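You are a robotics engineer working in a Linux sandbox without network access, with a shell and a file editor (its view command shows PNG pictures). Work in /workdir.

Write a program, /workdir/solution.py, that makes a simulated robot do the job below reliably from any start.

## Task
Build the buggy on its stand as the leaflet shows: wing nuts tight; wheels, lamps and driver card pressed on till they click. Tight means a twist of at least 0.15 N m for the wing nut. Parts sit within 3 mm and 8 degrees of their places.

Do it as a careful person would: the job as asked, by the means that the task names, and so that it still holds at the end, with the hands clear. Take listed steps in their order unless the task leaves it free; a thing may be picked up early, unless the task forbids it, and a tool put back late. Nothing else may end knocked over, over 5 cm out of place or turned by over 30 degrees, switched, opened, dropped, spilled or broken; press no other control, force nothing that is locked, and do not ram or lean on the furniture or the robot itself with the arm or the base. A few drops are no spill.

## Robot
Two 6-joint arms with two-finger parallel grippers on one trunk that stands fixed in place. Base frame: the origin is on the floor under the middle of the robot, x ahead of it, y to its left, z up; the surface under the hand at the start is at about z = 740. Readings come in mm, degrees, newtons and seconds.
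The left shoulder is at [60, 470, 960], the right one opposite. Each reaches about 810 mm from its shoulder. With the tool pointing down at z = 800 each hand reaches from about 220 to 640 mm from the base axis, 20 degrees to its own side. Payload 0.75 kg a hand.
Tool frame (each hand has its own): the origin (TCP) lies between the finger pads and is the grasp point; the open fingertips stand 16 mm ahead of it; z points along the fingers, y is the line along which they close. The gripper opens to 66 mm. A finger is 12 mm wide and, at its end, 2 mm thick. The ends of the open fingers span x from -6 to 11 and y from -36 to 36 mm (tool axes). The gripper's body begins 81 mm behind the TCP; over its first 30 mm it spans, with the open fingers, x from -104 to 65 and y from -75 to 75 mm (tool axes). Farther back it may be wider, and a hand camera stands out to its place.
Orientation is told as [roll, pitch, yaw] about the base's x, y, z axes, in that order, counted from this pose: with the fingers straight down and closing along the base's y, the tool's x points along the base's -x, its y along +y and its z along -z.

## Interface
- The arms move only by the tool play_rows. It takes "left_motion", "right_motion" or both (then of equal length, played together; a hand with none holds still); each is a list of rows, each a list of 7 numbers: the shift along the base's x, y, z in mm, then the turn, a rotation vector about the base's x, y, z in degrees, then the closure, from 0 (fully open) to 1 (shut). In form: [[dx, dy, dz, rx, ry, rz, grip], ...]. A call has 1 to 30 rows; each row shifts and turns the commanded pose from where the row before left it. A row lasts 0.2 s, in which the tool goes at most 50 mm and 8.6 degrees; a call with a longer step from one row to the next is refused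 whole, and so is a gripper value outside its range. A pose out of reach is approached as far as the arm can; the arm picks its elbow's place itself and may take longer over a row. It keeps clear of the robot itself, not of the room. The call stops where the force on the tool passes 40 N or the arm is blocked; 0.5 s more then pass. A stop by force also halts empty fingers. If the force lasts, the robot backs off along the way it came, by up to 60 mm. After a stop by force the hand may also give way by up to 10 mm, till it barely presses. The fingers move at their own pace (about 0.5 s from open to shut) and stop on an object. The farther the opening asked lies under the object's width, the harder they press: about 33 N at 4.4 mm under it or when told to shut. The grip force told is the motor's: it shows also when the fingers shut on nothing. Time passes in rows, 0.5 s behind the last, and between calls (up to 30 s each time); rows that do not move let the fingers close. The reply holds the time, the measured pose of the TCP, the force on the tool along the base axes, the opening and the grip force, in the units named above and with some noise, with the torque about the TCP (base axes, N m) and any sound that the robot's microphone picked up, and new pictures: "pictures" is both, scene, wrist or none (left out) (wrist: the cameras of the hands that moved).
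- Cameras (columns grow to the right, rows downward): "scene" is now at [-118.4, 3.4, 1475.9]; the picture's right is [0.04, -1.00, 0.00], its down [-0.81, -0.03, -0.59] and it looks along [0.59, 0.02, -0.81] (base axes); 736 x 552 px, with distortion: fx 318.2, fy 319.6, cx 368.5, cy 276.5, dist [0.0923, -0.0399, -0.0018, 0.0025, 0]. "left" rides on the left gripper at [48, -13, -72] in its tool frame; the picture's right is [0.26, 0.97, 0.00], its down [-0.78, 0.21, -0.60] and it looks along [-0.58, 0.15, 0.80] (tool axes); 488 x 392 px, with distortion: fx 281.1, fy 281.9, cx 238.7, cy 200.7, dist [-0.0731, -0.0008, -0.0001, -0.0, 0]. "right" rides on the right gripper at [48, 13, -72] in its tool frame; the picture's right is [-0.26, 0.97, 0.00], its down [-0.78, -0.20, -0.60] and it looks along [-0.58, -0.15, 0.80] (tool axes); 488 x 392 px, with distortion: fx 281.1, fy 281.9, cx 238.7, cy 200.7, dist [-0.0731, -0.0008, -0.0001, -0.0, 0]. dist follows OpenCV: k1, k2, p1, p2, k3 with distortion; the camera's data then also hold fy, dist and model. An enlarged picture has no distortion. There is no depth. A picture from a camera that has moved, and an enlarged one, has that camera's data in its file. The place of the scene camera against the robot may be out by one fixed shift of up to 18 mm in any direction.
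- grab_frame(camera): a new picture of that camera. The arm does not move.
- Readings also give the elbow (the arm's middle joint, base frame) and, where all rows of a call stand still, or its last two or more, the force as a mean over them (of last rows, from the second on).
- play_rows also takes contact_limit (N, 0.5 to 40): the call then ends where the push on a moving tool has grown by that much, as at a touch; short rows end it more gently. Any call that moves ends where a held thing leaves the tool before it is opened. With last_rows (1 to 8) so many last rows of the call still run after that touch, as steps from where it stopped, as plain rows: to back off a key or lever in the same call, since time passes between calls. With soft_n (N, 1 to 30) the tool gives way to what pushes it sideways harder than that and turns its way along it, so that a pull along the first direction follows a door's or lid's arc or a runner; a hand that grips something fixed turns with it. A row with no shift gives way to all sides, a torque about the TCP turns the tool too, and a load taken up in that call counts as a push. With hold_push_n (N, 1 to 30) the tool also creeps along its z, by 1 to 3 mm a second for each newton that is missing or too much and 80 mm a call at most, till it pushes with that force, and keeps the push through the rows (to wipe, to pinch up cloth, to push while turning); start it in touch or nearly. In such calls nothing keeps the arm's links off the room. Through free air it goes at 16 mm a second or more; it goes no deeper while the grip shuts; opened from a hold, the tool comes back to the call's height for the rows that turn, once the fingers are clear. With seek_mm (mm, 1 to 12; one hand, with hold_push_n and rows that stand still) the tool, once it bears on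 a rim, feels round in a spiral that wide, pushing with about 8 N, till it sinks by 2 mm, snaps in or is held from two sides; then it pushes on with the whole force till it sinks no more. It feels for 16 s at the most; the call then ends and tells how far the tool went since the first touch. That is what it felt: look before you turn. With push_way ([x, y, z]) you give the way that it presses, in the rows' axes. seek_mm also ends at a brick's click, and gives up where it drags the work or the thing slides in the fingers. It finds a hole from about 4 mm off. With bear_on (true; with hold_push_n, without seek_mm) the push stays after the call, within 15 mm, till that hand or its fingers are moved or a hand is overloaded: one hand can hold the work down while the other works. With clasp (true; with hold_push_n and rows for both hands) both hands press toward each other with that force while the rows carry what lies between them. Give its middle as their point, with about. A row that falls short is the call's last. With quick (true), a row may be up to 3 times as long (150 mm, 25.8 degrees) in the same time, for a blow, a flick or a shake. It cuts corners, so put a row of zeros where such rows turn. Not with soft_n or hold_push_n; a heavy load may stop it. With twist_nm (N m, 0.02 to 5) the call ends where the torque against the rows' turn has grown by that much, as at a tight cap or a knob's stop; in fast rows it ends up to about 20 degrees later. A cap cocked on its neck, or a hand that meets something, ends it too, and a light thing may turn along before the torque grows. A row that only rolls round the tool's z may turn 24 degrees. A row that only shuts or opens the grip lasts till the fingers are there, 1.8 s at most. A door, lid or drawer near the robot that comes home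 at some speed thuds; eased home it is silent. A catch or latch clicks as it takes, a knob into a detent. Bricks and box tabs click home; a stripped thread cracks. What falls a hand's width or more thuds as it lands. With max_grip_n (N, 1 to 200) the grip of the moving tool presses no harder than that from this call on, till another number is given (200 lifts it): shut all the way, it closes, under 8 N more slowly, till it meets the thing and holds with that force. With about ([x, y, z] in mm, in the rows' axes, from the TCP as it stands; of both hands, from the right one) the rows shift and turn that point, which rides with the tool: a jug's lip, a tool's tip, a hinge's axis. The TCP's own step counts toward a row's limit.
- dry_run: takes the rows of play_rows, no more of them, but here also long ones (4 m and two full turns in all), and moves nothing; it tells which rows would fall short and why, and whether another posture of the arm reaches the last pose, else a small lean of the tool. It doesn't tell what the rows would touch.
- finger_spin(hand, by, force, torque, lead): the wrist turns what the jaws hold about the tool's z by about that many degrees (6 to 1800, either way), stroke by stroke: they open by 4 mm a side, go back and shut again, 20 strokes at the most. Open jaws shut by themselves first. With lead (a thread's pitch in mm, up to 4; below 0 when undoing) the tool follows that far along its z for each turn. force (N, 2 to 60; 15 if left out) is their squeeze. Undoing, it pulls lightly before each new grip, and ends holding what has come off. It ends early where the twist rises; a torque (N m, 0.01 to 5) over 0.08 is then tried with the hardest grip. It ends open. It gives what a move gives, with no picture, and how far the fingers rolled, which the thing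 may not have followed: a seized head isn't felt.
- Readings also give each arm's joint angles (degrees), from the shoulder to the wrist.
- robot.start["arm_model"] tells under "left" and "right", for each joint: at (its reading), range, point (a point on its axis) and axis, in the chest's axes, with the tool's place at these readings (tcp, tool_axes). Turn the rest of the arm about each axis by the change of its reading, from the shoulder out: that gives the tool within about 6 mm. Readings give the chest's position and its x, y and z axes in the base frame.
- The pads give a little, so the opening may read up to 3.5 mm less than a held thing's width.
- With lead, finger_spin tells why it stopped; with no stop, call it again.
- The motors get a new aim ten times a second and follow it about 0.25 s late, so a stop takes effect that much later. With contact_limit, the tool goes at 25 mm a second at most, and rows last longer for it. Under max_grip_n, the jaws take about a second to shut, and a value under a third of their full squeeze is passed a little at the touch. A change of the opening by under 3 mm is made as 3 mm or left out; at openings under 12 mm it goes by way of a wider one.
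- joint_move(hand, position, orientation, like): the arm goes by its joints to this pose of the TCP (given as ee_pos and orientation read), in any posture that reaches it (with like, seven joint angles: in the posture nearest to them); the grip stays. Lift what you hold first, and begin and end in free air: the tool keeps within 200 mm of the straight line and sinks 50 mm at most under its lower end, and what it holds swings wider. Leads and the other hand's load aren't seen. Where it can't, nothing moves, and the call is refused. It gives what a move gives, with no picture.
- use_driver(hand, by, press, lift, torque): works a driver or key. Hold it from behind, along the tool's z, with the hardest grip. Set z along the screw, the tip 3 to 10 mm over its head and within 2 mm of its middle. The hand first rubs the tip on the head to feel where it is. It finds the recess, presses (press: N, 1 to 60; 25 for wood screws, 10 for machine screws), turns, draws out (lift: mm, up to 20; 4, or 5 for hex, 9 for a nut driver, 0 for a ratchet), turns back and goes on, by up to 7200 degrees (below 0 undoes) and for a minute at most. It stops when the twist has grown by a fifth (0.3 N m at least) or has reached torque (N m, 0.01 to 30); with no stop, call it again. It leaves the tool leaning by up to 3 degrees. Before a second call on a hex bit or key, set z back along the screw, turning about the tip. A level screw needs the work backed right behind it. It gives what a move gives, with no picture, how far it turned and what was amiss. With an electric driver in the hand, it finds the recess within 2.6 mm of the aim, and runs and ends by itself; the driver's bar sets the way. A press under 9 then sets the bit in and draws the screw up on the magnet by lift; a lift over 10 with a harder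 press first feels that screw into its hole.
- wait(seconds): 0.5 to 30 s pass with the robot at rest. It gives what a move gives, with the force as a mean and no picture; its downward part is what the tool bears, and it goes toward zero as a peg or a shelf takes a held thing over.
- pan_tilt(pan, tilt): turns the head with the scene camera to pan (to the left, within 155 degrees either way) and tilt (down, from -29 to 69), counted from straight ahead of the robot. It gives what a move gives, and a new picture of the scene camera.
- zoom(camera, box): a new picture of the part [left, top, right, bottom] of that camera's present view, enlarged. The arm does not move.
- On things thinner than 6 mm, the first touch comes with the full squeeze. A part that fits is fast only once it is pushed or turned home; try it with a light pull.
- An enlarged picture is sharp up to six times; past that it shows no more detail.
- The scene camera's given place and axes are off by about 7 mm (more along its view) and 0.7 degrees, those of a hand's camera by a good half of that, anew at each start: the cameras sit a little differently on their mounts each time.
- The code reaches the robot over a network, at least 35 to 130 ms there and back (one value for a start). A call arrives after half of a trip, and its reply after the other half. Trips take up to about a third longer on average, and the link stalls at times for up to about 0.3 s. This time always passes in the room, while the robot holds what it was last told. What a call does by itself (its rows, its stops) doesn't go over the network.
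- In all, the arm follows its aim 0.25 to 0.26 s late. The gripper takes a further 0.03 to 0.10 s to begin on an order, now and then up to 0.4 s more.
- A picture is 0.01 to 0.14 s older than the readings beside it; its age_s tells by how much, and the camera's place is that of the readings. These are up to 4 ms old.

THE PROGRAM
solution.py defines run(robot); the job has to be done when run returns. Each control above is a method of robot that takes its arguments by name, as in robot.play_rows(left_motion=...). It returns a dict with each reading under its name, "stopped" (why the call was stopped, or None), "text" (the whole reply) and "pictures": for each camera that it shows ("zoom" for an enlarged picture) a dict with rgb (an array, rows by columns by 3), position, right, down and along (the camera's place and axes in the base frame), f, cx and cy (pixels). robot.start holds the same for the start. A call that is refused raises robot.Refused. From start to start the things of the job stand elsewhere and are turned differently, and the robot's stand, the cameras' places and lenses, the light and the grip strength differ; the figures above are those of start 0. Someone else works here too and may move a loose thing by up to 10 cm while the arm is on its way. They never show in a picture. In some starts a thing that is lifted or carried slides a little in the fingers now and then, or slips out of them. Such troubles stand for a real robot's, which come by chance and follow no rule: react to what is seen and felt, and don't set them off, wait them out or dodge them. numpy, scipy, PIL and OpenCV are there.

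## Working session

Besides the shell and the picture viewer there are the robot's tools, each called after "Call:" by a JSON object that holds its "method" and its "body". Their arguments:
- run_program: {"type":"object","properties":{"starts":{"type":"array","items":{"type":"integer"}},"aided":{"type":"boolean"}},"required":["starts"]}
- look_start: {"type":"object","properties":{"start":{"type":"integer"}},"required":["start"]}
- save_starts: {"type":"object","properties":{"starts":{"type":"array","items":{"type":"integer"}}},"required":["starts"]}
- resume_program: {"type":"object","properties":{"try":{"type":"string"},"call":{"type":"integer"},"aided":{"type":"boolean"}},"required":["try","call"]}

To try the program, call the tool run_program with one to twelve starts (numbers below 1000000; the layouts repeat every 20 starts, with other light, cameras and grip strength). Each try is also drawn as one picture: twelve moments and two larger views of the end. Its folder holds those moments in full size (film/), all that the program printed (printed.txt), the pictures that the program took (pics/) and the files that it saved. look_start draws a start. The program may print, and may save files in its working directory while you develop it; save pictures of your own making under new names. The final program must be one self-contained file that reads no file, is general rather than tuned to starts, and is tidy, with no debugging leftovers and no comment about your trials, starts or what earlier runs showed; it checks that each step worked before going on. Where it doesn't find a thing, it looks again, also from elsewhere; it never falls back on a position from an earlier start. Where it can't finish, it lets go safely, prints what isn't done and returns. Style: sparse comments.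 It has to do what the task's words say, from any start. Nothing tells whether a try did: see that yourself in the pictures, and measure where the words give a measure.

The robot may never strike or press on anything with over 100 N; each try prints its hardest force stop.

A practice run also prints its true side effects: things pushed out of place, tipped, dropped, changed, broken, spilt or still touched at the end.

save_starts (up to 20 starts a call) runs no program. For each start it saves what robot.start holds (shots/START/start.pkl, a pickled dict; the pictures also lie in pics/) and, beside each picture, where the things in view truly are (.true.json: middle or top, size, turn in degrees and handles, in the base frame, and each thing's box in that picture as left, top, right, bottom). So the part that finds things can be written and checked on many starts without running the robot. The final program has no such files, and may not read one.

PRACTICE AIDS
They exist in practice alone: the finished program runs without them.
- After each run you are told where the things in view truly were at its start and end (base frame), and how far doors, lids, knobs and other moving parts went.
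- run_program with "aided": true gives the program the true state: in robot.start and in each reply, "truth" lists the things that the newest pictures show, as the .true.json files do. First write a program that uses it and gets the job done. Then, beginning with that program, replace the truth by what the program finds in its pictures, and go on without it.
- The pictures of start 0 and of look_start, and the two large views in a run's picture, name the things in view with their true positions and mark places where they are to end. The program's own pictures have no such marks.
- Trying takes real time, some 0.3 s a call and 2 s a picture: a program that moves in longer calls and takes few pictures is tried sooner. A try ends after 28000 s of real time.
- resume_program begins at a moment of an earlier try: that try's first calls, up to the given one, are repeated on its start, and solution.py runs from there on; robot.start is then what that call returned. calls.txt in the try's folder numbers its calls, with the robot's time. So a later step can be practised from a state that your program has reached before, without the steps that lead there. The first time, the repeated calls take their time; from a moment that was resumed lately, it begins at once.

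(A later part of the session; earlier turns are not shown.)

View /workdir/runs/036_start38/film.png

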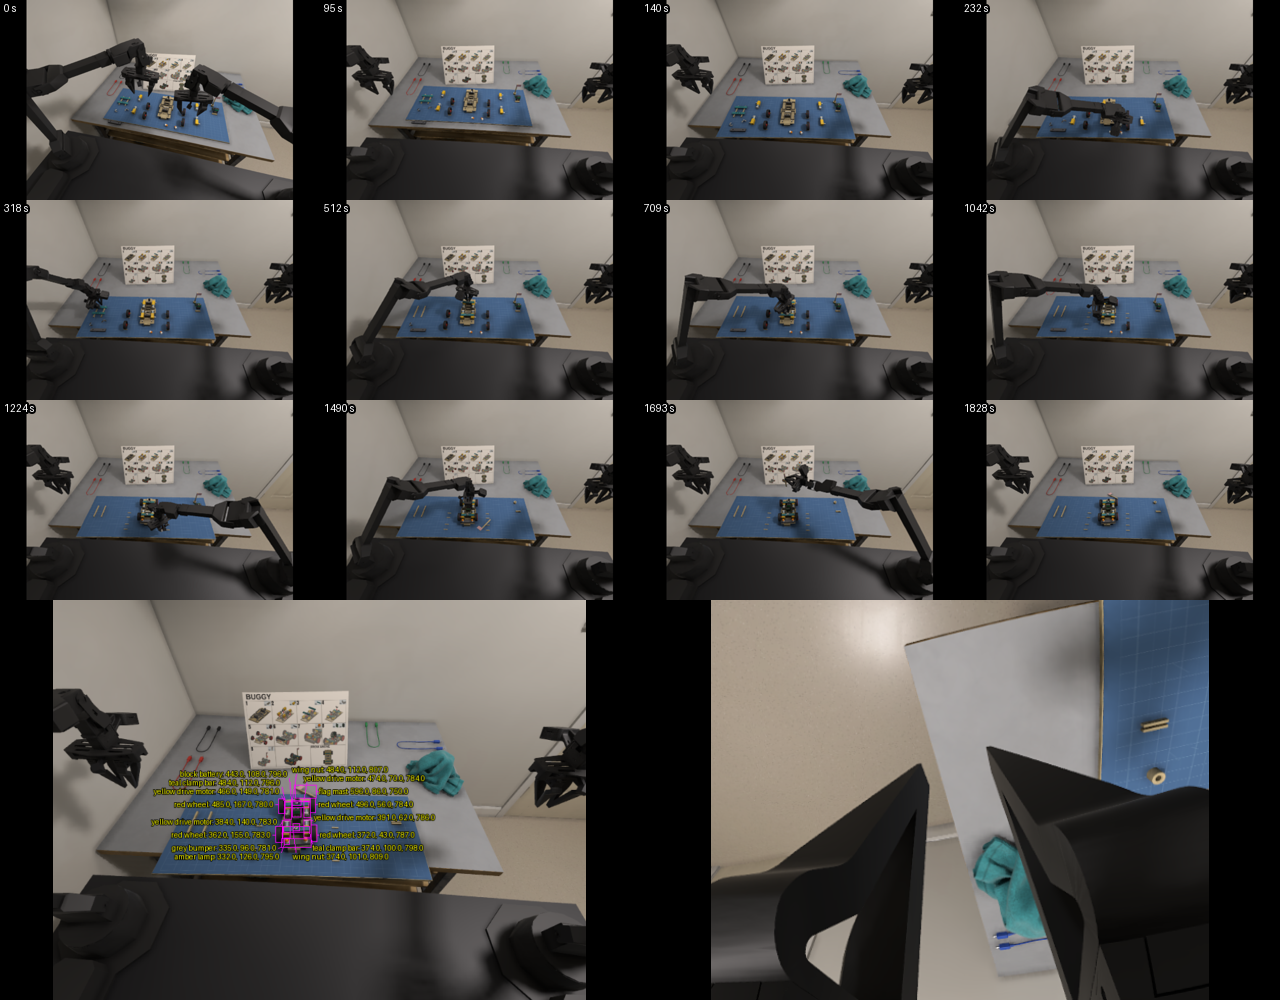

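```bash
cd /workdir; awk '$1>=786 && $1<=985' runs/036_start38/log.txt | grep -vE " (key) " | cut -c1-175 | grep -vE " look .* [01]$" | awk '!/ (glide|creep) /' | head -190
```

```text
786 1275s chassis [0.0 0.1 0.0 0.0 0.1 1.3] 0.51 129.07
786 1275s PLACED right lamp [0.3 -0.4 0.4 0.2 -1.0 0.5] out 0.43 0.90 64.80
786 1275s CHECKPOINT DONE right lamp took 77 real 2533
786 1275s leg driver card right 36.18 False lean 40.93 open 46 [-0.1 -0.3 0.9]
789 1295s part driver card [2.3 -4.3 -1.1 2.9 0.3 3.0] 0.59 181.88 0
789 1295s part driver card [6.2 2.3 -8.3 11.9 -5.6 6.7] 0.69 192.32 0.03
789 1295s leg driver card right 20.25 False lean 41.24 open 40 [0.0 0.0 1.0]
792 1310s part driver card [4.3 0.3 0.4 -2.0 4.4 10.1] 0.76 151.27 0
792 1310s leg driver card right 20.62 False lean 36.52 open 46 [-0.0 -0.3 0.9]
794 1320s part driver card [0.1 0.0 -0.1 0.0 4.3 -0.3] 0.81 205.51 0
796 1329s part driver card [-0.1 0.0 0.1 -0.4 1.4 0.2] 0.81 209.00 0
803 1335s pinch off [2.8 -1.9 1.3 0.4 -0.1 -0.7]
803 1335s width 44.20 30
805 1337s TROUBLE the driver card was not caught
811 1344s survey [('driver card', 0.64), ('_', 0.43), ('flag mast', 0.8), ('_', 0.57), ('_', 0.46), ('battery', 0.67), ('_', 0.45)] LACKING []
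811 1344s leg driver card right 24.38 False lean 31.20 open 35 [0.1 -0.3 1.0]
813 1361s part driver card [-0.3 1.1 0.8 -2.1 0.1 -0.1] 0.89 178.35 0
816 1372s look right [0.7 0.4 0.0 -0.1 -0.0 0.1] [0.5 0.4 0.5 0.1 0.1 0.1] 0.42 268.36 10
816 1372s part driver card [0.0 -0.6 -0.6 1.7 -0.1 -0.0] 0.88 165.36 0
819 1375s pinch off [0.2 -0.0 0.2 -0.0 -0.0 0.0]
820 1376s width 28.60 30
822 1377s load [-0.8 0.2 2.2 2.0 -1.6 -4.0] 0.86 160.41 2.73
822 1377s load [-1.3 0.1 3.2 2.4 -1.9 -4.3] 0.89 160.47 3.81
824 1384s load [0.0 -0.0 0.6 -0.1 2.3 0.2] 0.85 159.50 0.91
828 1388s part driver card [0.1 0.8 -0.0 -0.1 0.1 -0.1] 0.84 185.08 0
828 1388s leg driver card left 7.18 True lean 37.45 open 46 [0.0 0.0 1.0]
832 1400s look left [2.3 -0.1 -0.5 -0.0 -0.0 0.1] [0.5 0.6 0.6 0.2 0.2 0.2] 0.42 365.98 10
832 1400s part driver card [-0.4 0.0 0.0 0.2 -0.3 -0.0] 0.77 203.36 0
832 1400s part driver card [-0.4 -0.0 0.0 0.2 -0.3 -0.0] 0.77 203.36 0.03
835 1403s look left [0.4 -0.3 -0.4 0.0 -0.0 0.1] [0.3 0.4 0.3 0.1 0.1 0.1] 0.43 304.89 10
835 1403s part driver card [0.1 -0.2 0.1 -0.2 -0.3 -0.0] 0.75 201.04 0
837 1406s pinch off [0.4 -0.3 0.1 -0.2 0.0 0.1]
838 1406s width 28.90 30
840 1408s load [-1.0 0.1 0.6 0.0 -0.0 0.2] 0.86 209.22 1.14
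842 1415s load [-0.2 -0.1 -0.4 0.4 -2.0 0.6] 0.65 217.31 0.77
842 1415s load [1.3 0.1 -0.8 -2.1 4.7 -0.3] 0.71 184.76 2.17
842 1415s chassis [-0.0 0.0 -0.3 0.1 -0.0 1.2] 0.55 246.35
842 1415s    seen aside [-1.4 0.2 0.0] h [22.4 22.1] turn [0.5 2.2 0.2] F [-0.6 0.5 1.3]
844 1417s load [0.1 0.0 -0.2 -0.0 0.0 -0.1] 0.79 212.22 0.26
844 1417s chassis [0.1 -0.1 -0.3 0.2 0.1 1.3] 0.47 232.87
844 1417s    seen aside [-2.5 -1.0 0.0] h [4.1 4.4] turn [-0.6 -1.8 -0.1] F [-4.6 6.2 3.7]
846 1418s    stroke aside [-0.2 -0.7 0.0] h [-2.3 -2.0] turn [-0.7 -1.9 -0.1] F [-3.7 4.8 4.3]
847 1418s load [0.2 0.1 -0.2 -0.1 0.9 -0.3] 0.81 178.64 0.41
847 1418s chassis [0.2 -0.2 -0.5 0.2 0.0 1.4] 0.45 236.35
847 1418s    seen aside [0.3 -0.8 0.0] h [-2.2 -1.7] turn [-0.9 -2.8 -0.1] F [-3.7 4.8 4.3]
849 1420s load [0.2 0.1 -0.2 -0.2 0.9 -0.3] 0.77 158.05 0.39
849 1420s chassis [0.4 -0.2 -0.5 0.2 0.1 1.4] 0.48 220.46
849 1420s    seen aside [0.9 -0.8 0.0] h [-6.8 -6.6] turn [-0.4 -0.5 -0.1] F [-5.4 8.6 5.9]
849 1420s ENTERED driver card 0
849 1420s CHECKPOINT entered real 2842
851 1422s SOUND ['snap']
851 1422s push 6 gone [-0.2 0.4 -1.2] F [-5.7 6.0 11.8]
854 1425s CHECKPOINT in driver card real 2854
855 1425s chassis [0.4 -0.1 -0.3 0.1 0.0 1.1] 0.51 338.55
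855 1425s PLACED driver card [-0.4 0.2 -0.1 0.5 0.5 0.6] out 0.02 0.79 129.76
855 1425s CHECKPOINT DONE driver card took 150 real 2855
855 1425s leg battery right 13.88 False lean 40.35 open 31.20 [0.2 -0.6 0.8]
858 1441s part battery [-1.9 2.5 2.4 -1.0 1.0 -0.7] 0.81 159.95 0
860 1443s part battery [0.3 -0.5 0.2 -0.3 0.3 -0.3] 0.80 192.88 0
865 1447s pinch off [0.4 0.9 1.2 0.1 -0.1 0.1]
866 1448s width 25.40 26.20
868 1450s load [-0.6 0.1 1.6 -0.4 -0.1 -0.9] 0.86 189.12 1.77
871 1458s load [-0.2 0.0 0.3 -0.3 -0.2 -0.2] 0.80 188.59 0.39
875 1463s part battery [-0.2 0.5 0.0 -0.1 0.0 -0.0] 0.82 151.25 0
875 1463s leg battery left 0.01 True lean 0.12 open 33.40 [0.0 0.0 1.0]
878 1472s part battery [-0.0 0.0 -0.1 0.1 0.0 0.9] 0.72 182.36 0
878 1472s part battery [-0.0 0.2 -0.1 0.3 0.0 1.0] 0.73 182.36 0.03
880 1475s part battery [0.2 0.4 0.0 0.0 0.2 0.7] 0.69 225.94 0
881 1476s pinch off [0.1 0.6 0.5 0.1 -0.1 0.0]
882 1477s width 16.40 17.40
884 1479s load [0.1 -0.2 -0.5 -1.4 -1.1 0.2] 0.70 233.30 0.79
884 1479s load [0.4 -0.3 -1.0 -1.8 -1.4 0.2] 0.70 232.83 1.31
886 1483s load [-0.1 0.6 -0.2 1.3 0.5 -0.9] 0.62 228.82 0.80
886 1483s load [-0.1 0.6 -0.2 1.4 0.5 -1.1] 0.63 229.76 0.82
886 1483s chassis [0.7 -0.2 -0.6 0.0 -0.0 1.1] 0.53 336.18
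886 1483s    seen aside [2.9 2.7 0.0] h [23.0 22.8] turn [0.5 1.2 1.2] F [-9.3 8.5 -0.1]
888 1485s load [0.0 0.6 -0.2 1.4 0.6 -1.0] 0.66 230.29 0.84
888 1485s load [0.3 -0.3 -0.6 3.4 0.7 -0.4] 0.64 226.99 1.27
888 1485s chassis [0.8 -0.2 -0.4 0.1 -0.0 1.2] 0.53 296.52
888 1485s    seen aside [-0.3 -2.4 0.0] h [5.3 5.5] turn [-0.4 -0.2 -0.2] F [-3.4 3.0 1.9]
893 1490s    stroke aside [0.0 -0.2 0.0] h [-2.8 -2.8] turn [0.1 -0.2 -0.3] F [-8.0 6.2 2.0]
894 1490s load [-0.4 0.6 0.3 1.1 0.8 -0.8] 0.67 225.29 0.92
894 1490s load [0.3 -0.3 -0.4 3.1 1.4 -0.6] 0.64 204.06 1.22
894 1490s chassis [1.0 -0.3 -0.8 0.1 -0.2 1.2] 0.52 289.28
894 1490s    seen aside [0.2 -0.6 0.0] h [-3.1 -3.2] turn [0.4 -0.2 -0.5] F [-8.0 6.2 2.0]
896 1492s load [-0.1 0.1 0.1 2.1 0.9 0.4] 0.66 201.35 0.72
896 1492s load [0.0 -0.2 -0.0 2.8 1.1 0.5] 0.66 194.93 0.93
896 1492s chassis [0.8 -0.4 -0.6 0.2 -0.1 1.2] 0.51 290.85
896 1492s    seen aside [-1.0 -0.4 0.0] h [-9.5 -9.5] turn [-0.1 0.6 -1.2] F [4.9 -4.6 8.0]
896 1492s ENTERED battery 1
896 1492s CHECKPOINT entered real 2955
898 1495s CHECKPOINT in battery real 2959
899 1495s chassis [0.7 -0.4 -0.3 0.1 -0.1 1.2] 0.51 347.64
899 1495s PLACED battery [-0.8 -0.6 -0.1 0.2 0.7 -0.4] out -0.02 0.74 159.65
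899 1495s CHECKPOINT DONE battery took 70 real 2961
899 1495s leg flag mast right 3.79 True lean 53.74 open 24 [-0.4 0.2 0.9]
902 1507s part flag mast [2.1 -0.7 0.1 0.3 -1.3 3.5] 0.06 88.09 0
904 1513s part flag mast [-2.4 1.0 -0.0 -0.2 -0.9 1.6] 0.09 76.33 0
904 1513s TROUBLE the flag mast is not where it was
909 1520s survey [('flag mast', 0.61)] LACKING []
909 1520s leg flag mast right 22.35 True lean 44.56 open 18 [0.0 0.0 1.0]
912 1555s look right [2.0 -0.3 0.0 -0.1 -0.1 0.3] [0.6 0.6 0.6 0.2 0.2 0.2] 0.43 350.43 10
912 1555s part flag mast [-0.4 -1.5 2.2 -6.4 5.3 -1.0] 0.50 129.68 0
912 1555s part flag mast [-58.6 50.5 -1.4 -114.2 -127.8 9.1] 0.39 144.75 0.10
912 1555s leg flag mast right 13.50 True lean 27.23 open 24 [0.0 0.0 1.0]
914 1588s part flag mast [-3.7 -0.3 -6.3 5.9 3.4 -2.1] 0.42 178.88 0
916 1590s part flag mast [0.1 0.3 2.1 -2.7 0.3 0.4] 0.45 247.57 0
918 1592s pinch off [-0.2 0.3 -0.8 0.2 0.0 -0.0]
919 1593s width 6.60 8
921 1595s load [-1.6 -0.2 0.0 0.6 1.4 1.0] 0.26 211.59 1.69
921 1595s load [-2.1 1.3 -1.0 -20.7 -0.1 9.5] 0.60 208.70 7.35
923 1599s load [0.3 -0.0 -0.1 -0.3 0.2 -0.1] 0.65 214.61 0.29
923 1599s load [0.3 0.0 -0.1 -0.3 0.2 -0.1] 0.65 215.30 0.32
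927 1606s part flag mast [11.7 11.1 1.2 -1.4 -0.3 0.9] 0.34 97.29 0
929 1610s part flag mast [12.6 10.0 4.3 -5.3 -0.3 0.7] 0.42 123.44 0
929 1610s leg flag mast right 22.85 True lean 38.77 open 24 [0.0 0.0 1.0]
931 1643s part flag mast [-0.6 1.0 1.0 -1.2 1.5 -0.1] 0.63 116.02 0
931 1643s leg flag mast right 37.40 True lean 19.53 open 13 [0.0 0.0 1.0]
933 1679s part flag mast [1.3 -1.0 -1.3 -0.3 3.3 0.2] 0.45 167.49 0
935 1682s part flag mast [-0.1 0.2 0.2 0.3 -1.1 -0.0] 0.54 225.73 0
936 1683s pinch off [-0.6 -0.5 0.2 -0.4 0.2 0.3]
937 1684s width 6.60 8
939 1686s load [0.5 0.1 0.3 0.5 0.3 0.1] 0.49 177.39 0.63
939 1686s load [0.9 -0.1 0.3 4.4 0.3 1.1] 0.48 177.38 1.68
942 1694s load [-0.1 -0.1 -0.3 -0.1 8.4 -0.4] 0.66 124.59 2.55
942 1694s load [2.3 -0.3 1.0 -0.2 12.0 0.1] 0.69 116.39 4.42
942 1694s chassis [0.6 -0.4 0.0 0.0 0.0 1.2] 0.00 0
942 1694s    seen aside [-3.8 -13.4 0.0] h [20.2] turn [-8.2 3.7 0.0] F [-1.8 -3.5 4.4]
944 1696s load [-1.8 -0.0 -1.4 0.1 5.1 -0.7] 0.66 140.97 2.76
944 1696s load [2.0 -0.3 0.6 1.6 11.0 0.1] 0.67 131.07 3.94
944 1696s chassis [0.6 -0.4 0.0 0.0 0.0 1.2] 0.00 0
944 1696s    seen aside [0.5 -0.7 0.0] h [5.4] turn [2.5 -1.8 -0.1] F [-8.0 -10.9 6.2]
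957 1707s load [-0.4 -0.1 -0.5 -0.1 8.0 -0.3] 0.68 133.24 2.48
957 1707s load [2.3 -0.2 1.0 0.1 12.3 0.3] 0.67 123.73 4.49
957 1707s chassis [0.6 -0.4 0.0 0.0 0.0 1.2] 0.00 0
957 1707s    seen aside [-1.7 -3.7 0.0] h [3.4] turn [-2.2 1.6 0.3] F [-8.0 -9.7 7.9]
961 1710s    stroke aside [1.4 2.3 0.0] h [2.2] turn [-1.5 1.0 0.3] F [-4.0 -5.8 9.6]
963 1713s    stroke aside [-0.4 -1.4 0.0] h [-5.7] turn [-1.1 0.5 -0.0] F [-10.8 -13.4 6.2]
964 1713s load [-0.4 -0.2 -0.5 -0.1 7.9 -1.0] 0.52 113.62 2.47
964 1713s load [-5.1 0.0 -0.6 -2.2 14.0 0.1] 0.54 107.88 6.70
964 1713s chassis [1.4 -0.4 0.6 -0.0 -0.2 1.4] 0.12 27.12
964 1713s    seen aside [0.4 -1.7 0.0] h [-5.7] turn [-1.3 -0.2 0.1] F [-10.8 -13.4 6.2]
966 1714s load [-0.7 0.0 -0.3 0.1 -2.8 0.4] 0.27 58.09 1.12
966 1714s load [-0.3 0.7 3.8 0.0 -13.8 5.9] 0.16 50.97 5.97
966 1714s chassis [0.1 -0.3 0.3 0.0 -0.1 1.5] 0.11 64.08
966 1714s    seen aside [1.2 0.4 0.0] h [-14.0] turn [0.1 -0.2 -0.2] F [-8.6 -10.3 8.7]
966 1714s ENTERED flag mast 4
966 1714s CHECKPOINT entered real 3406
968 1718s CHECKPOINT in flag mast real 3412
969 1718s chassis [0.6 -0.4 0.0 0.0 0.0 1.2] 0.00 0
969 1718s PLACED flag mast [-0.3 -0.2 2.9 1.0 -2.1 -0.4] out 3.75 0.03 132.32
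969 1718s PLACED flag mast [-0.2 -0.0 4.2 0.1 -1.5 -0.2] out 4.75 0.02 133.18
969 1718s PLACED flag mast [-0.4 0.1 8.8 0.2 -1.3 -0.1] out 9.31 0.03 139.92
969 1718s PLACED flag mast [0.2 -0.3 12.3 1.7 0.8 0.0] out 12.26 0.04 137.37
969 1718s PLACED flag mast [-1.2 0.5 16.4 2.0 0.3 0.7] out 16.40 0.05 148.42
971 1724s chassis [-0.3 1.3 0.2 -0.1 -0.0 2.8] 0.61 55.70
971 1724s PLACED flag mast [0.2 0.2 4.2 -1.1 0.4 0.2] out 4.24 0.12 82.47
971 1724s PLACED flag mast [0.1 0.2 7.5 -1.1 -0.4 0.1] out 7.61 0.12 77.60
971 1724s PLACED flag mast [0.1 -0.0 8.2 -0.2 0.2 -0.0] out 8.18 0.15 80.88
971 1724s PLACED flag mast [0.0 -0.3 9.7 1.7 1.3 0.0] out 9.63 0.17 85.57
971 1724s PLACED flag mast [-0.0 -0.1 13.0 0.3 0.1 -0.1] out 13.03 0.11 83.64
974 1734s chassis [0.3 -1.0 0.0 -0.1 0.1 3.2] 0.51 417.98
974 1734s PLACED flag mast [-0.3 -0.7 -1.2 -0.4 -2.2 0.0] out -0.40 0.08 48.72
974 1734s PLACED flag mast [0.1 -0.6 4.2 1.5 0.4 -0.1] out 4.25 0.05 61.61
974 1734s PLACED flag mast [0.1 -0.7 8.2 1.5 0.5 -0.0] out 8.18 0.04 66.38
974 1734s PLACED flag mast [-0.1 0.4 11.6 -0.8 -0.4 0.0] out 11.79 0.08 60.19
974 1734s PLACED flag mast [-0.0 -0.9 15.8 1.4 -0.1 -0.0] out 15.95 0.06 76.55
974 1734s TROUBLE the flag mast is not in its seat
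979 1740s survey [] LACKING []
979 1740s leg flag mast left 0.41 True lean 15.00 open 24 [0.0 0.0 1.0]
981 1746s part flag mast [-1.9 -2.5 -0.0 -5.6 -1.3 -4.1] 0.16 73.16 0
981 1746s part flag mast [36.9 -65.3 -14.6 -91.4 30.5 -20.8] 0.36 60.51 0.10
983 1750s part flag mast [0.4 2.5 0.0 -0.1 0.1 -0.9] 0.08 54.62 0
983 1750s part flag mast [34.5 -63.9 -12.0 -92.8 32.7 -20.7] 0.37 35.69 0.10
983 1750s TROUBLE the flag mast is not where it was
```

```bash
cd /workdir; cat show.py; ls runs/036_start38/dbg | awk -F_ '$1>=786' | tr '\n' ' '; ./r show.py 036_start38 786 912 part,held,survey 5 390 2>&1 | tail -2
```

```text
# show.py RUNDIR first last [tagfilter] [cols] [width] [raw]
from lib import *
d=glob.glob('/workdir/runs/'+sys.argv[1]+'*')[0]; a,b=int(sys.argv[2]),int(sys.argv[3]); tag=sys.argv[4] if len(sys.argv)>4 else ''
fs=[f for f in sorted(glob.glob(d+'/dbg/*.pkl')) if a<=int(os.path.basename(f)[:4])<=b and any(t in os.path.basename(f) for t in tag.split(','))]
w=int(sys.argv[6]) if len(sys.argv)>6 else 488; ims=[]
for f in fs:
    v,m,o=loadsnap(f); ims.append(overlay(v,m if 'raw' not in sys.argv else m[:1],o,scale=w/v.w,count=700) if 'raw' not in sys.argv else cv2.resize(v.rgb[...,::-1],None,fx=w/v.w,fy=w/v.w,interpolation=cv2.INTER_CUBIC))
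montage(ims,int(sys.argv[5]) if len(sys.argv)>5 else 4,'/workdir/tmp/a.png',labels=[os.path.basename(f)[:-4] for f in fs]); print(len(ims))
0786_placed.pkl 0789_part.pkl 0792_part.pkl 0794_part.pkl 0796_part.pkl 0811_survey.pkl 0813_part.pkl 0816_part.pkl 0822_held.pkl 0828_part.pkl 0832_part.pkl 0835_part.pkl 0840_held.pkl 0842_ins.pkl 0844_ins.pkl 0847_ins.pkl 0849_ins.pkl 0855_placed.pkl 0858_part.pkl 0860_part.pkl 0868_held.pkl 0875_part.pkl 0878_part.pkl 0880_part.pkl 0884_held.pkl 0886_ins.pkl 0888_ins.pkl 0894_ins.pkl 0896_ins.pkl 0899_placed.pkl 0902_part.pkl 0904_part.pkl 0909_survey.pkl 0912_part.pkl 0914_part.pkl 0916_part.pkl 0921_held.pkl 0927_part.pkl 0929_part.pkl 0931_part.pkl 0933_part.pkl 0935_part.pkl 0939_held.pkl 0942_ins.pkl 0944_ins.pkl 0957_ins.pkl 0964_ins.pkl 0966_ins.pkl 0969_placed.pkl 0971_placed.pkl 0974_placed.pkl 0979_survey.pkl 0981_part.pkl 0983_part.pkl 0988_survey.pkl 0990_sweep.pkl 0992_sweep.pkl 0994_sweep.pkl 0996_sweep.pkl 0998_sweep.pkl 1000_sweep.pkl 1003_sweep.pkl 1005_sweep.pkl 1007_sweep.pkl 1009_sweep.pkl 1011_sweep.pkl 1014_sweep.pkl 1019_survey.pkl 23
```

View /workdir/tmp/a.png

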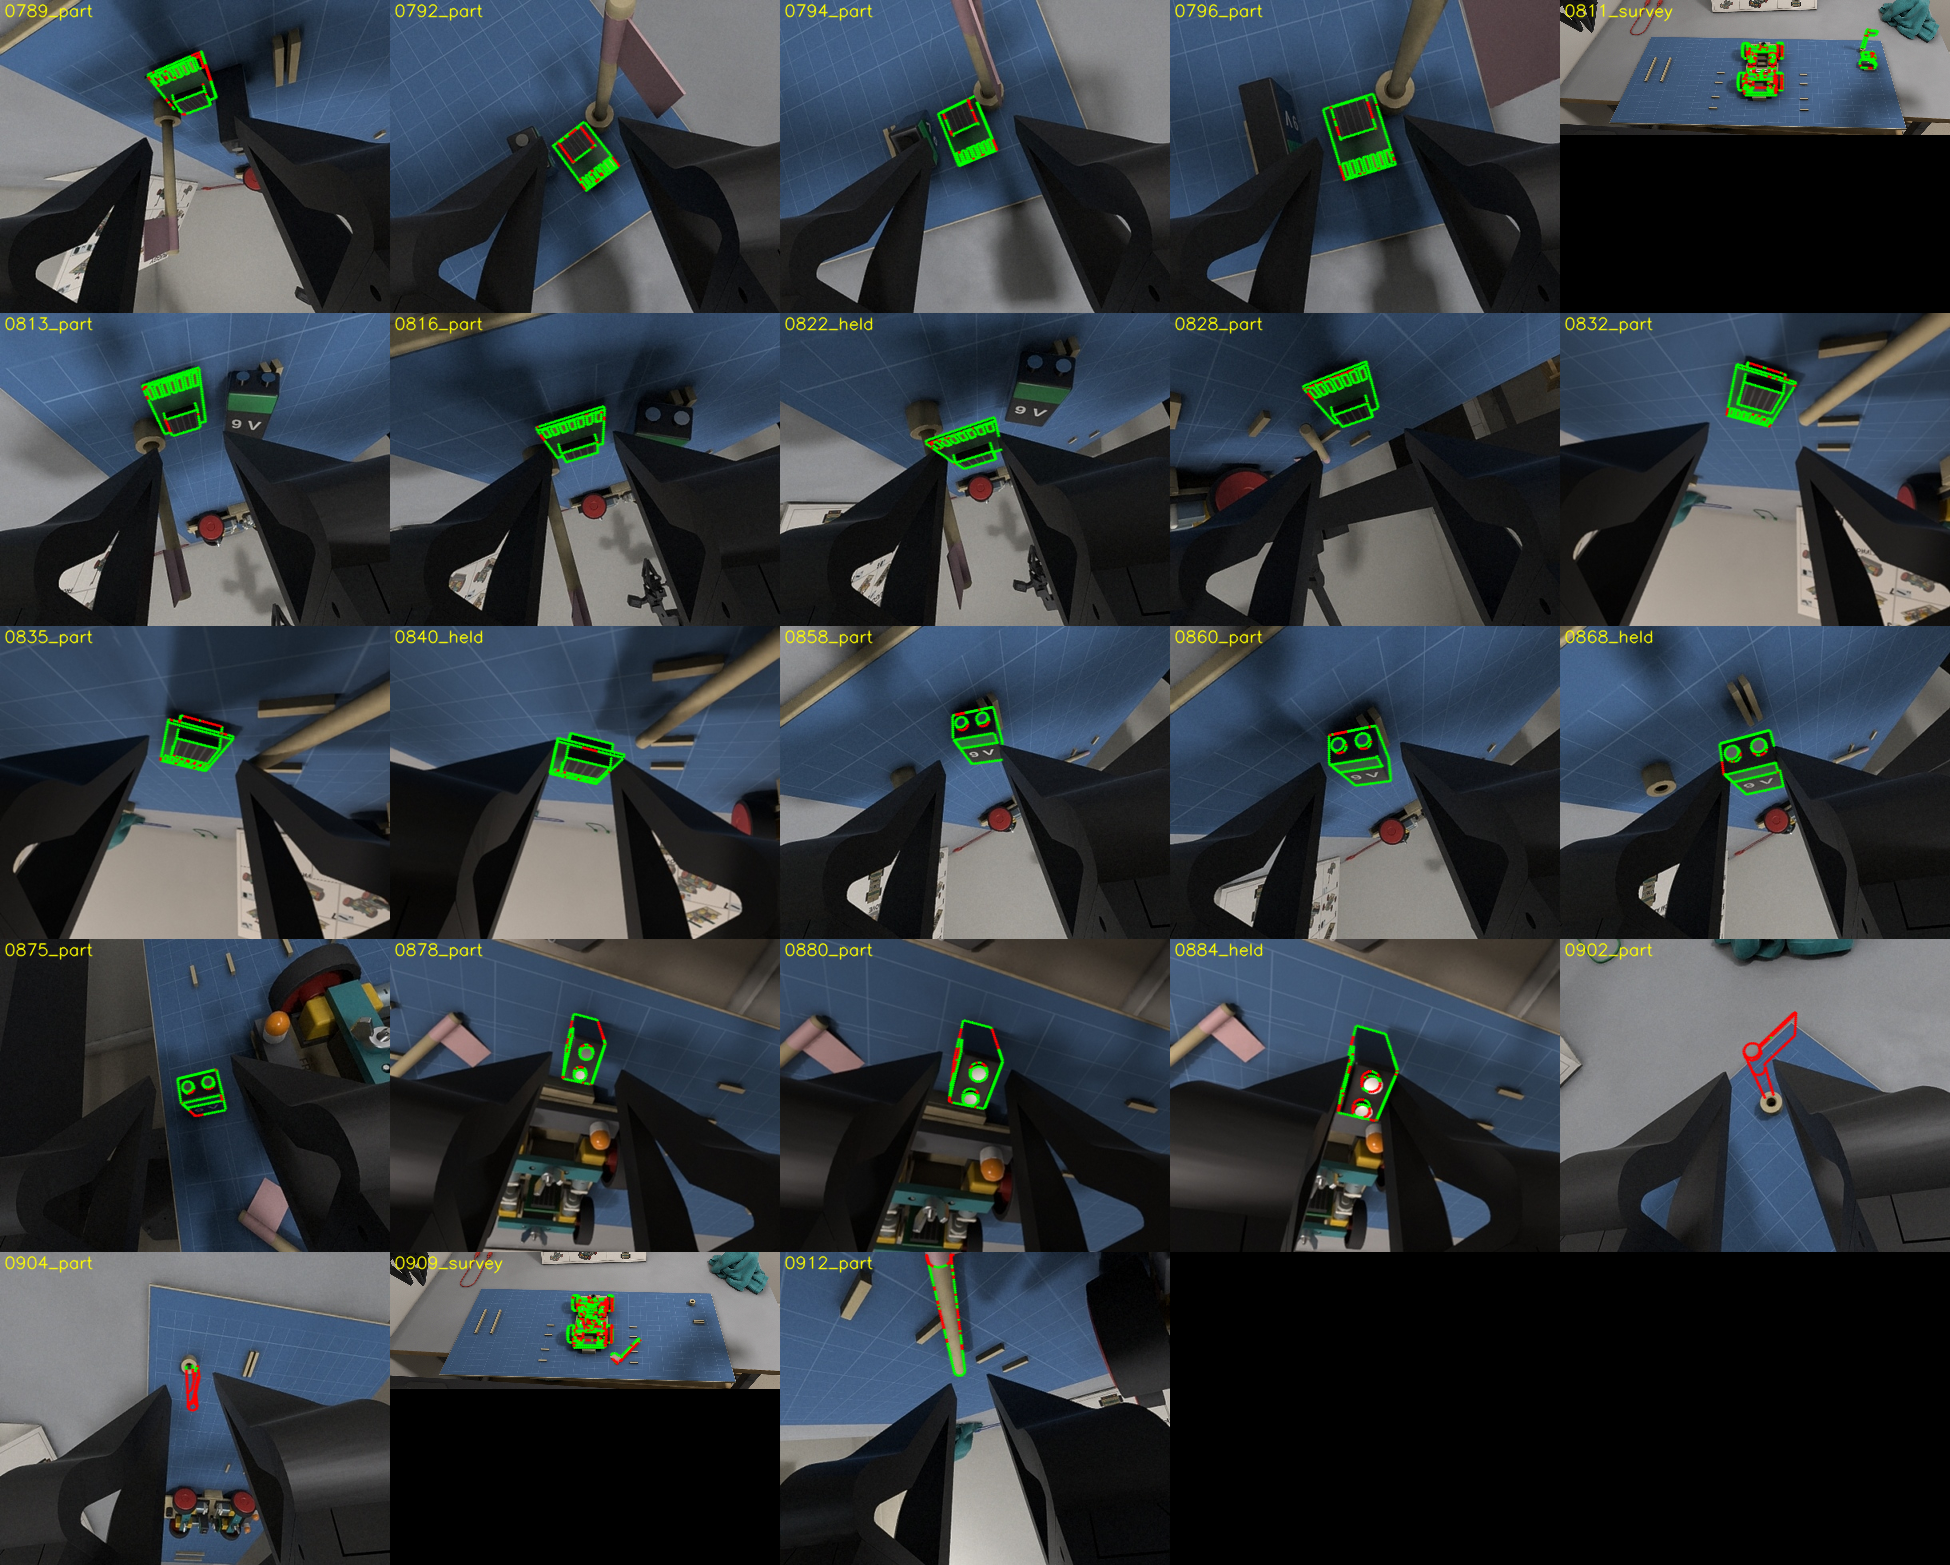

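```bash
cd /workdir; awk '$1>=779 && $1<=907' runs/036_start21/log.txt | grep -vE " (key|look) " | cut -c1-150 | awk '!/ (glide|creep) /' | head -120; ./r show.py 036_start21 785 907 ins,held 5 390 2>&1 | tail -2
```

```text
779 1178s chassis [0.1 0.2 -0.2 0.1 -0.1 1.4] 0.49 340.37
779 1178s PLACED driver card [-0.5 -0.7 -0.6 -0.9 1.2 -0.0] out -0.47 0.74 119.05
779 1178s CHECKPOINT DONE driver card took 36 real 2227
779 1178s leg battery right 4.84 True lean 45.04 open 33.40 [0.0 0.0 1.0]
782 1190s part battery [-0.8 0.9 -0.0 0.0 0.1 -0.4] 0.67 143.84 0
782 1190s part battery [-0.8 0.9 -0.0 0.1 0.2 -0.4] 0.67 144.31 0.03
784 1193s part battery [-0.1 0.1 -0.1 0.1 0.2 -0.0] 0.76 188.37 0
789 1197s pinch off [0.3 -0.9 0.5 -0.0 0.1 -0.0]
790 1198s width 16.40 17.40
792 1199s load [-0.5 0.0 0.4 2.4 -0.6 -1.8] 0.70 193.55 1.13
792 1199s load [-0.6 0.0 0.6 2.5 -0.7 -1.9] 0.70 191.55 1.26
794 1203s load [0.2 -0.0 0.3 0.1 -0.4 0.1] 0.70 194.08 0.36
794 1203s load [0.1 -0.0 0.6 -0.1 -0.6 -0.0] 0.70 195.02 0.67
794 1203s chassis [0.5 -0.1 0.1 -0.0 -0.0 1.5] 0.57 149.58
794 1203s    seen aside [-1.9 2.9 0.0] h [23.4 23.6] turn [-0.5 0.3 0.4] F [-4.8 -3.1 2.4]
796 1205s load [0.1 0.0 0.3 -0.0 -0.2 0.0] 0.71 187.55 0.32
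796 1205s chassis [0.7 -0.0 -0.2 -0.0 -0.0 1.6] 0.61 181.28
796 1205s    seen aside [6.2 -4.6 0.0] h [8.9 8.8] turn [0.1 -0.5 -0.6] F [1.4 -0.6 2.3]
799 1208s    stroke aside [0.7 -0.1 0.0] h [-0.6 -0.7] turn [0.1 0.1 -0.7] F [-12.3 -9.4 5.8]
801 1210s    stroke aside [2.0 -0.5 0.0] h [-0.4 -0.3] turn [-0.3 0.2 -0.2] F [-14.5 -12.7 3.7]
804 1213s    stroke aside [0.7 -0.3 0.0] h [-0.3 -0.2] turn [-0.4 0.3 -0.1] F [-11.3 -9.7 4.4]
806 1215s load [0.1 0.0 0.4 0.0 -0.6 0.1] 0.70 185.55 0.46
806 1215s load [0.0 -0.0 0.6 -0.2 -0.6 0.1] 0.71 184.08 0.65
806 1215s chassis [0.6 0.0 -0.2 -0.0 -0.1 1.5] 0.56 193.31
806 1215s    seen aside [-0.5 -2.3 0.0] h [3.2 3.4] turn [-0.6 0.4 0.4] F [-13.5 -9.9 3.0]
808 1216s    stroke aside [-0.0 0.3 0.0] h [-1.6 -1.3] turn [-0.6 0.4 0.6] F [-14.8 -12.7 4.1]
809 1216s load [0.1 0.0 0.3 0.1 -0.5 -0.0] 0.70 186.55 0.38
809 1216s load [-0.0 -0.1 0.7 0.1 -0.7 -0.0] 0.70 187.55 0.77
809 1216s chassis [0.7 0.1 -0.3 -0.1 -0.1 1.5] 0.55 179.63
809 1216s    seen aside [-0.1 -0.1 0.0] h [-1.4 -1.2] turn [-0.6 0.5 0.6] F [-14.8 -12.7 4.1]
811 1218s load [0.2 -0.0 0.1 0.9 -0.7 0.6] 0.69 194.08 0.45
811 1218s load [0.3 0.0 -0.1 1.6 -0.7 0.8] 0.68 195.08 0.66
811 1218s chassis [0.7 0.2 -0.3 -0.0 -0.1 1.5] 0.54 184.82
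811 1218s    seen aside [0.4 1.0 0.0] h [-0.8 -1.2] turn [0.7 1.5 0.1] F [4.5 0.7 9.2]
813 1219s load [0.2 0.0 0.1 0.2 -0.9 0.2] 0.70 192.55 0.35
813 1219s chassis [0.6 0.1 -0.2 -0.1 -0.1 1.5] 0.55 173.78
813 1219s    seen aside [2.2 3.7 0.0] h [-0.2 -0.6] turn [0.9 -1.1 -0.1] F [7.3 4.9 3.3]
815 1221s load [0.2 0.0 0.1 0.0 -1.5 0.2] 0.73 185.02 0.51
815 1221s chassis [0.6 0.2 -0.2 -0.1 -0.1 1.5] 0.55 165.52
815 1221s    seen aside [2.5 4.1 0.0] h [-0.1 -0.4] turn [0.6 -0.7 -0.6] F [-12.8 -9.3 10.3]
818 1224s    stroke aside [0.6 1.0 0.0] h [-0.6 -0.5] turn [-0.2 0.1 0.2] F [-17.3 -14.6 4.7]
820 1226s    stroke aside [-0.2 -0.1 0.0] h [-1.0 -0.9] turn [-0.2 0.1 -0.1] F [-12.7 -9.7 4.3]
822 1228s load [0.1 0.2 0.3 -0.5 -1.5 0.1] 0.64 184.55 0.61
822 1228s load [0.4 0.0 -0.4 2.3 -1.3 1.9] 0.61 196.20 1.13
822 1228s chassis [0.6 0.2 -0.2 -0.1 -0.1 1.4] 0.56 178.32
822 1228s    seen aside [-2.0 -1.3 0.0] h [2.4 2.6] turn [-0.4 -0.5 -0.1] F [-12.2 -9.7 2.1]
826 1232s    stroke aside [0.5 2.6 0.0] h [-0.8 -0.7] turn [-0.0 -0.3 0.4] F [-11.2 -8.4 2.7]
828 1234s    stroke aside [-0.7 0.7 0.0] h [-0.4 -0.4] turn [0.0 -0.2 0.2] F [-14.6 -10.7 2.4]
830 1235s load [0.1 0.1 0.3 -0.2 -1.7 -0.2] 0.60 185.02 0.60
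830 1235s load [1.0 0.0 -1.6 3.0 -1.0 1.4] 0.58 198.67 2.10
830 1235s chassis [0.7 0.2 -0.2 -0.1 -0.1 1.5] 0.54 174.82
830 1235s    seen aside [-3.2 -1.5 0.0] h [3.3 3.4] turn [-0.3 0.1 0.6] F [-13.3 -8.9 2.8]
832 1237s    stroke aside [-0.7 0.1 0.0] h [-0.3 -0.3] turn [0.0 0.1 0.7] F [-13.2 -9.0 5.3]
835 1240s    stroke aside [1.4 -0.2 0.0] h [-0.6 -0.6] turn [-0.1 -0.1 0.2] F [-13.0 -10.6 4.6]
838 1243s    stroke aside [0.4 0.1 0.0] h [-1.3 -1.2] turn [-0.0 0.1 -0.1] F [-15.7 -11.3 4.4]
839 1243s load [0.2 -0.0 0.1 0.7 -1.5 0.4] 0.66 196.61 0.54
839 1243s load [0.5 0.1 -0.7 1.5 -1.2 0.9] 0.68 196.14 1.07
839 1243s chassis [0.7 0.2 -0.3 -0.1 -0.0 1.5] 0.57 180.39
839 1243s    seen aside [0.0 0.2 0.0] h [-0.9 -1.0] turn [0.2 1.1 0.1] F [-15.7 -11.3 4.4]
841 1244s load [0.1 0.0 0.2 0.2 -1.3 0.3] 0.66 196.08 0.46
841 1244s load [0.7 0.2 -1.2 1.4 -0.8 1.1] 0.67 196.14 1.51
841 1244s chassis [0.7 0.4 -0.3 -0.1 -0.1 1.4] 0.58 182.48
841 1244s    seen aside [1.4 -2.3 0.0] h [1.0 0.9] turn [0.2 -0.1 -0.5] F [-8.9 -7.0 1.5]
842 1246s    stroke aside [-1.0 2.7 0.0] h [0.0 -0.2] turn [0.4 -0.3 -0.2] F [-12.9 -10.9 4.1]
845 1249s    stroke aside [1.6 2.3 0.0] h [-0.4 -0.4] turn [0.1 -0.3 -0.1] F [-14.1 -10.4 5.4]
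847 1251s    stroke aside [-0.5 -0.3 0.0] h [-0.8 -0.8] turn [-0.1 -0.1 -0.2] F [-13.5 -11.4 3.4]
849 1252s load [0.1 -0.0 0.1 0.5 -1.5 0.4] 0.67 196.61 0.53
849 1252s load [0.2 -0.0 -0.1 1.1 -1.5 0.7] 0.67 196.08 0.64
849 1252s chassis [0.6 0.3 -0.3 -0.0 -0.1 1.5] 0.56 182.60
849 1252s    seen aside [0.8 -2.3 0.0] h [3.8 4.0] turn [-0.4 0.2 0.1] F [-14.2 -11.1 2.0]
851 1254s    stroke aside [3.0 0.1 0.0] h [-0.3 -0.1] turn [-0.3 0.1 0.2] F [-13.4 -12.0 4.8]
853 1256s    stroke aside [1.4 -0.9 0.0] h [-0.0 -0.0] turn [0.0 0.4 -0.2] F [-13.5 -11.7 2.8]
857 1260s    stroke aside [2.1 2.8 0.0] h [-0.3 -0.2] turn [-0.1 -0.1 -0.2] F [-12.7 -10.8 5.6]
859 1262s load [0.1 0.2 0.3 -0.6 -1.4 -0.0] 0.65 184.55 0.60
859 1262s load [0.3 0.0 -0.3 1.9 -1.3 1.8] 0.62 194.61 0.99
859 1262s chassis [0.6 0.4 -0.3 -0.1 -0.1 1.4] 0.55 187.54
859 1262s    seen aside [-2.2 -0.7 0.0] h [0.8 0.9] turn [-0.2 -1.2 -0.3] F [-3.1 -2.2 -0.1]
860 1262s    stroke aside [-0.3 1.1 0.0] h [-0.1 -0.1] turn [0.0 -1.1 -0.5] F [-13.9 -11.3 3.6]
864 1266s    stroke aside [0.5 -0.1 0.0] h [-1.3 -1.4] turn [0.1 0.3 -0.3] F [-8.7 -6.8 3.9]
865 1266s load [0.2 0.0 0.2 0.5 -1.5 0.3] 0.66 195.55 0.53
865 1266s load [0.0 -0.0 0.4 0.2 -1.6 0.1] 0.68 187.55 0.65
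865 1266s chassis [0.7 0.3 -0.1 -0.1 -0.0 1.4] 0.56 177.80
865 1266s    seen aside [-0.1 -0.2 0.0] h [-1.1 -1.1] turn [-0.0 1.2 0.3] F [-8.7 -6.8 3.9]
865 1266s trouble in insert the battery does not go in
866 1268s TROUBLE the battery does not go in
868 1272s load [0.1 -0.1 0.3 -0.0 -1.3 -0.2] 0.66 198.55 0.51
868 1272s load [-0.1 -0.1 0.9 -0.3 -1.6 -0.2] 0.67 197.50 1.02
872 1276s part battery [-0.2 -0.4 -0.1 -0.1 0.2 -3.7] 0.77 157.50 0
872 1276s part battery [-0.5 -0.4 -0.1 0.8 0.2 176.4] 0.80 159.38 0.03
877 1283s BOARD SLID [7.2 3.9 0.1 0.0 0.0 0.2]
877 1283s survey [('flag mast', 0.8), ('_', 0.59), ('battery', 0.57), ('_', 0.44), ('_', 0.43)] LACKING []
877 1283s leg battery left 0.42 True lean 14.85 open 42.20 [0.0 0.0 1.0]
880 1292s part battery [9.3 2.4 0.0 0.0 -0.0 -16.0] 0.24 156.83 0
880 1292s part battery [23.0 14.7 55.8 -61.2 53.1 -64.4] 0.59 145.12 0.10
880 1292s leg battery left 8.04 True lean 26.21 open 33.40 [0.0 0.0 1.0]
884 1302s part battery [-1.9 -4.7 -0.1 -1.9 -0.7 7.4] 0.30 179.15 0
884 1302s part battery [-18.2 -35.1 -55.8 -0.6 -76.5 -18.9] 0.60 83.81 0.10
884 1302s leg battery left 2.11 True lean 22.72 open 42.20 [0.0 0.0 1.0]
887 1314s part battery [-0.2 -3.8 -0.0 0.0 -0.0 9.3] 0.32 147.92 0
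887 1314s part battery [-5.7 -0.2 -0.2 0.1 0.3 100.0] 0.76 155.78 0.03
889 1318s part battery [-0.1 0.2 -0.1 -0.0 0.1 0.0] 0.89 221.67 0
891 1320s pinch off [0.4 -0.5 -0.2 -0.1 -0.2 0.2]
892 1321s width 16.40 17.40
894 1322s load [-0.7 -0.5 0.8 1.3 0.3 0.8] 0.75 218.53 1.23
897 1325s load [-0.4 -0.0 0.3 -1.4 -0.6 1.8] 0.72 221.89 0.89
897 1325s chassis [0.6 0.0 -0.7 -0.0 -0.0 1.5] 0.57 309.16
897 1325s    seen aside [6.1 24.9 0.0] h [21.6 22.0] turn [0.7 0.0 -1.9] F [-8.1 5.8 2.8]
899 1328s load [-0.7 0.1 0.6 -0.8 -0.5 1.2] 0.68 214.36 1.05
899 1328s load [-3.5 -0.4 1.8 0.6 -5.7 4.6] 0.71 204.47 4.54
899 1328s chassis [0.3 0.1 -0.3 -0.0 0.1 1.6] 0.54 265.51
899 1328s    seen aside [-4.5 -0.8 0.0] h [3.8 3.7] turn [-0.2 0.1 0.1] F [-12.7 8.0 0.9]
901 1330s    stroke aside [1.0 0.0 0.0] h [-1.8 -2.0] turn [-0.4 -0.0 0.2] F [-12.6 8.3 3.4]
902 1330s load [-0.7 -0.3 0.7 0.2 -0.3 1.5] 0.69 210.00 1.11
902 1330s load [-2.8 -0.8 2.2 2.2 -3.3 4.2] 0.73 186.94 3.98
902 1330s chassis [0.3 0.2 -0.1 -0.1 0.1 1.5] 0.56 239.82
902 1330s    seen aside [1.6 -0.3 0.0] h [-1.4 -1.7] turn [-0.5 -1.0 0.4] F [-12.6 8.3 3.4]
904 1331s load [-1.0 -0.0 -0.0 0.2 -1.8 0.0] 0.69 210.53 1.14
904 1331s load [-1.5 -0.0 0.0 0.2 -2.9 0.2] 0.69 206.53 1.70
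904 1331s chassis [0.2 0.2 -0.2 -0.1 0.1 1.6] 0.53 223.67
904 1331s    seen aside [1.0 1.4 0.0] h [-8.9 -8.2] turn [1.4 0.3 1.2] F [-11.4 7.9 3.2]
20
```

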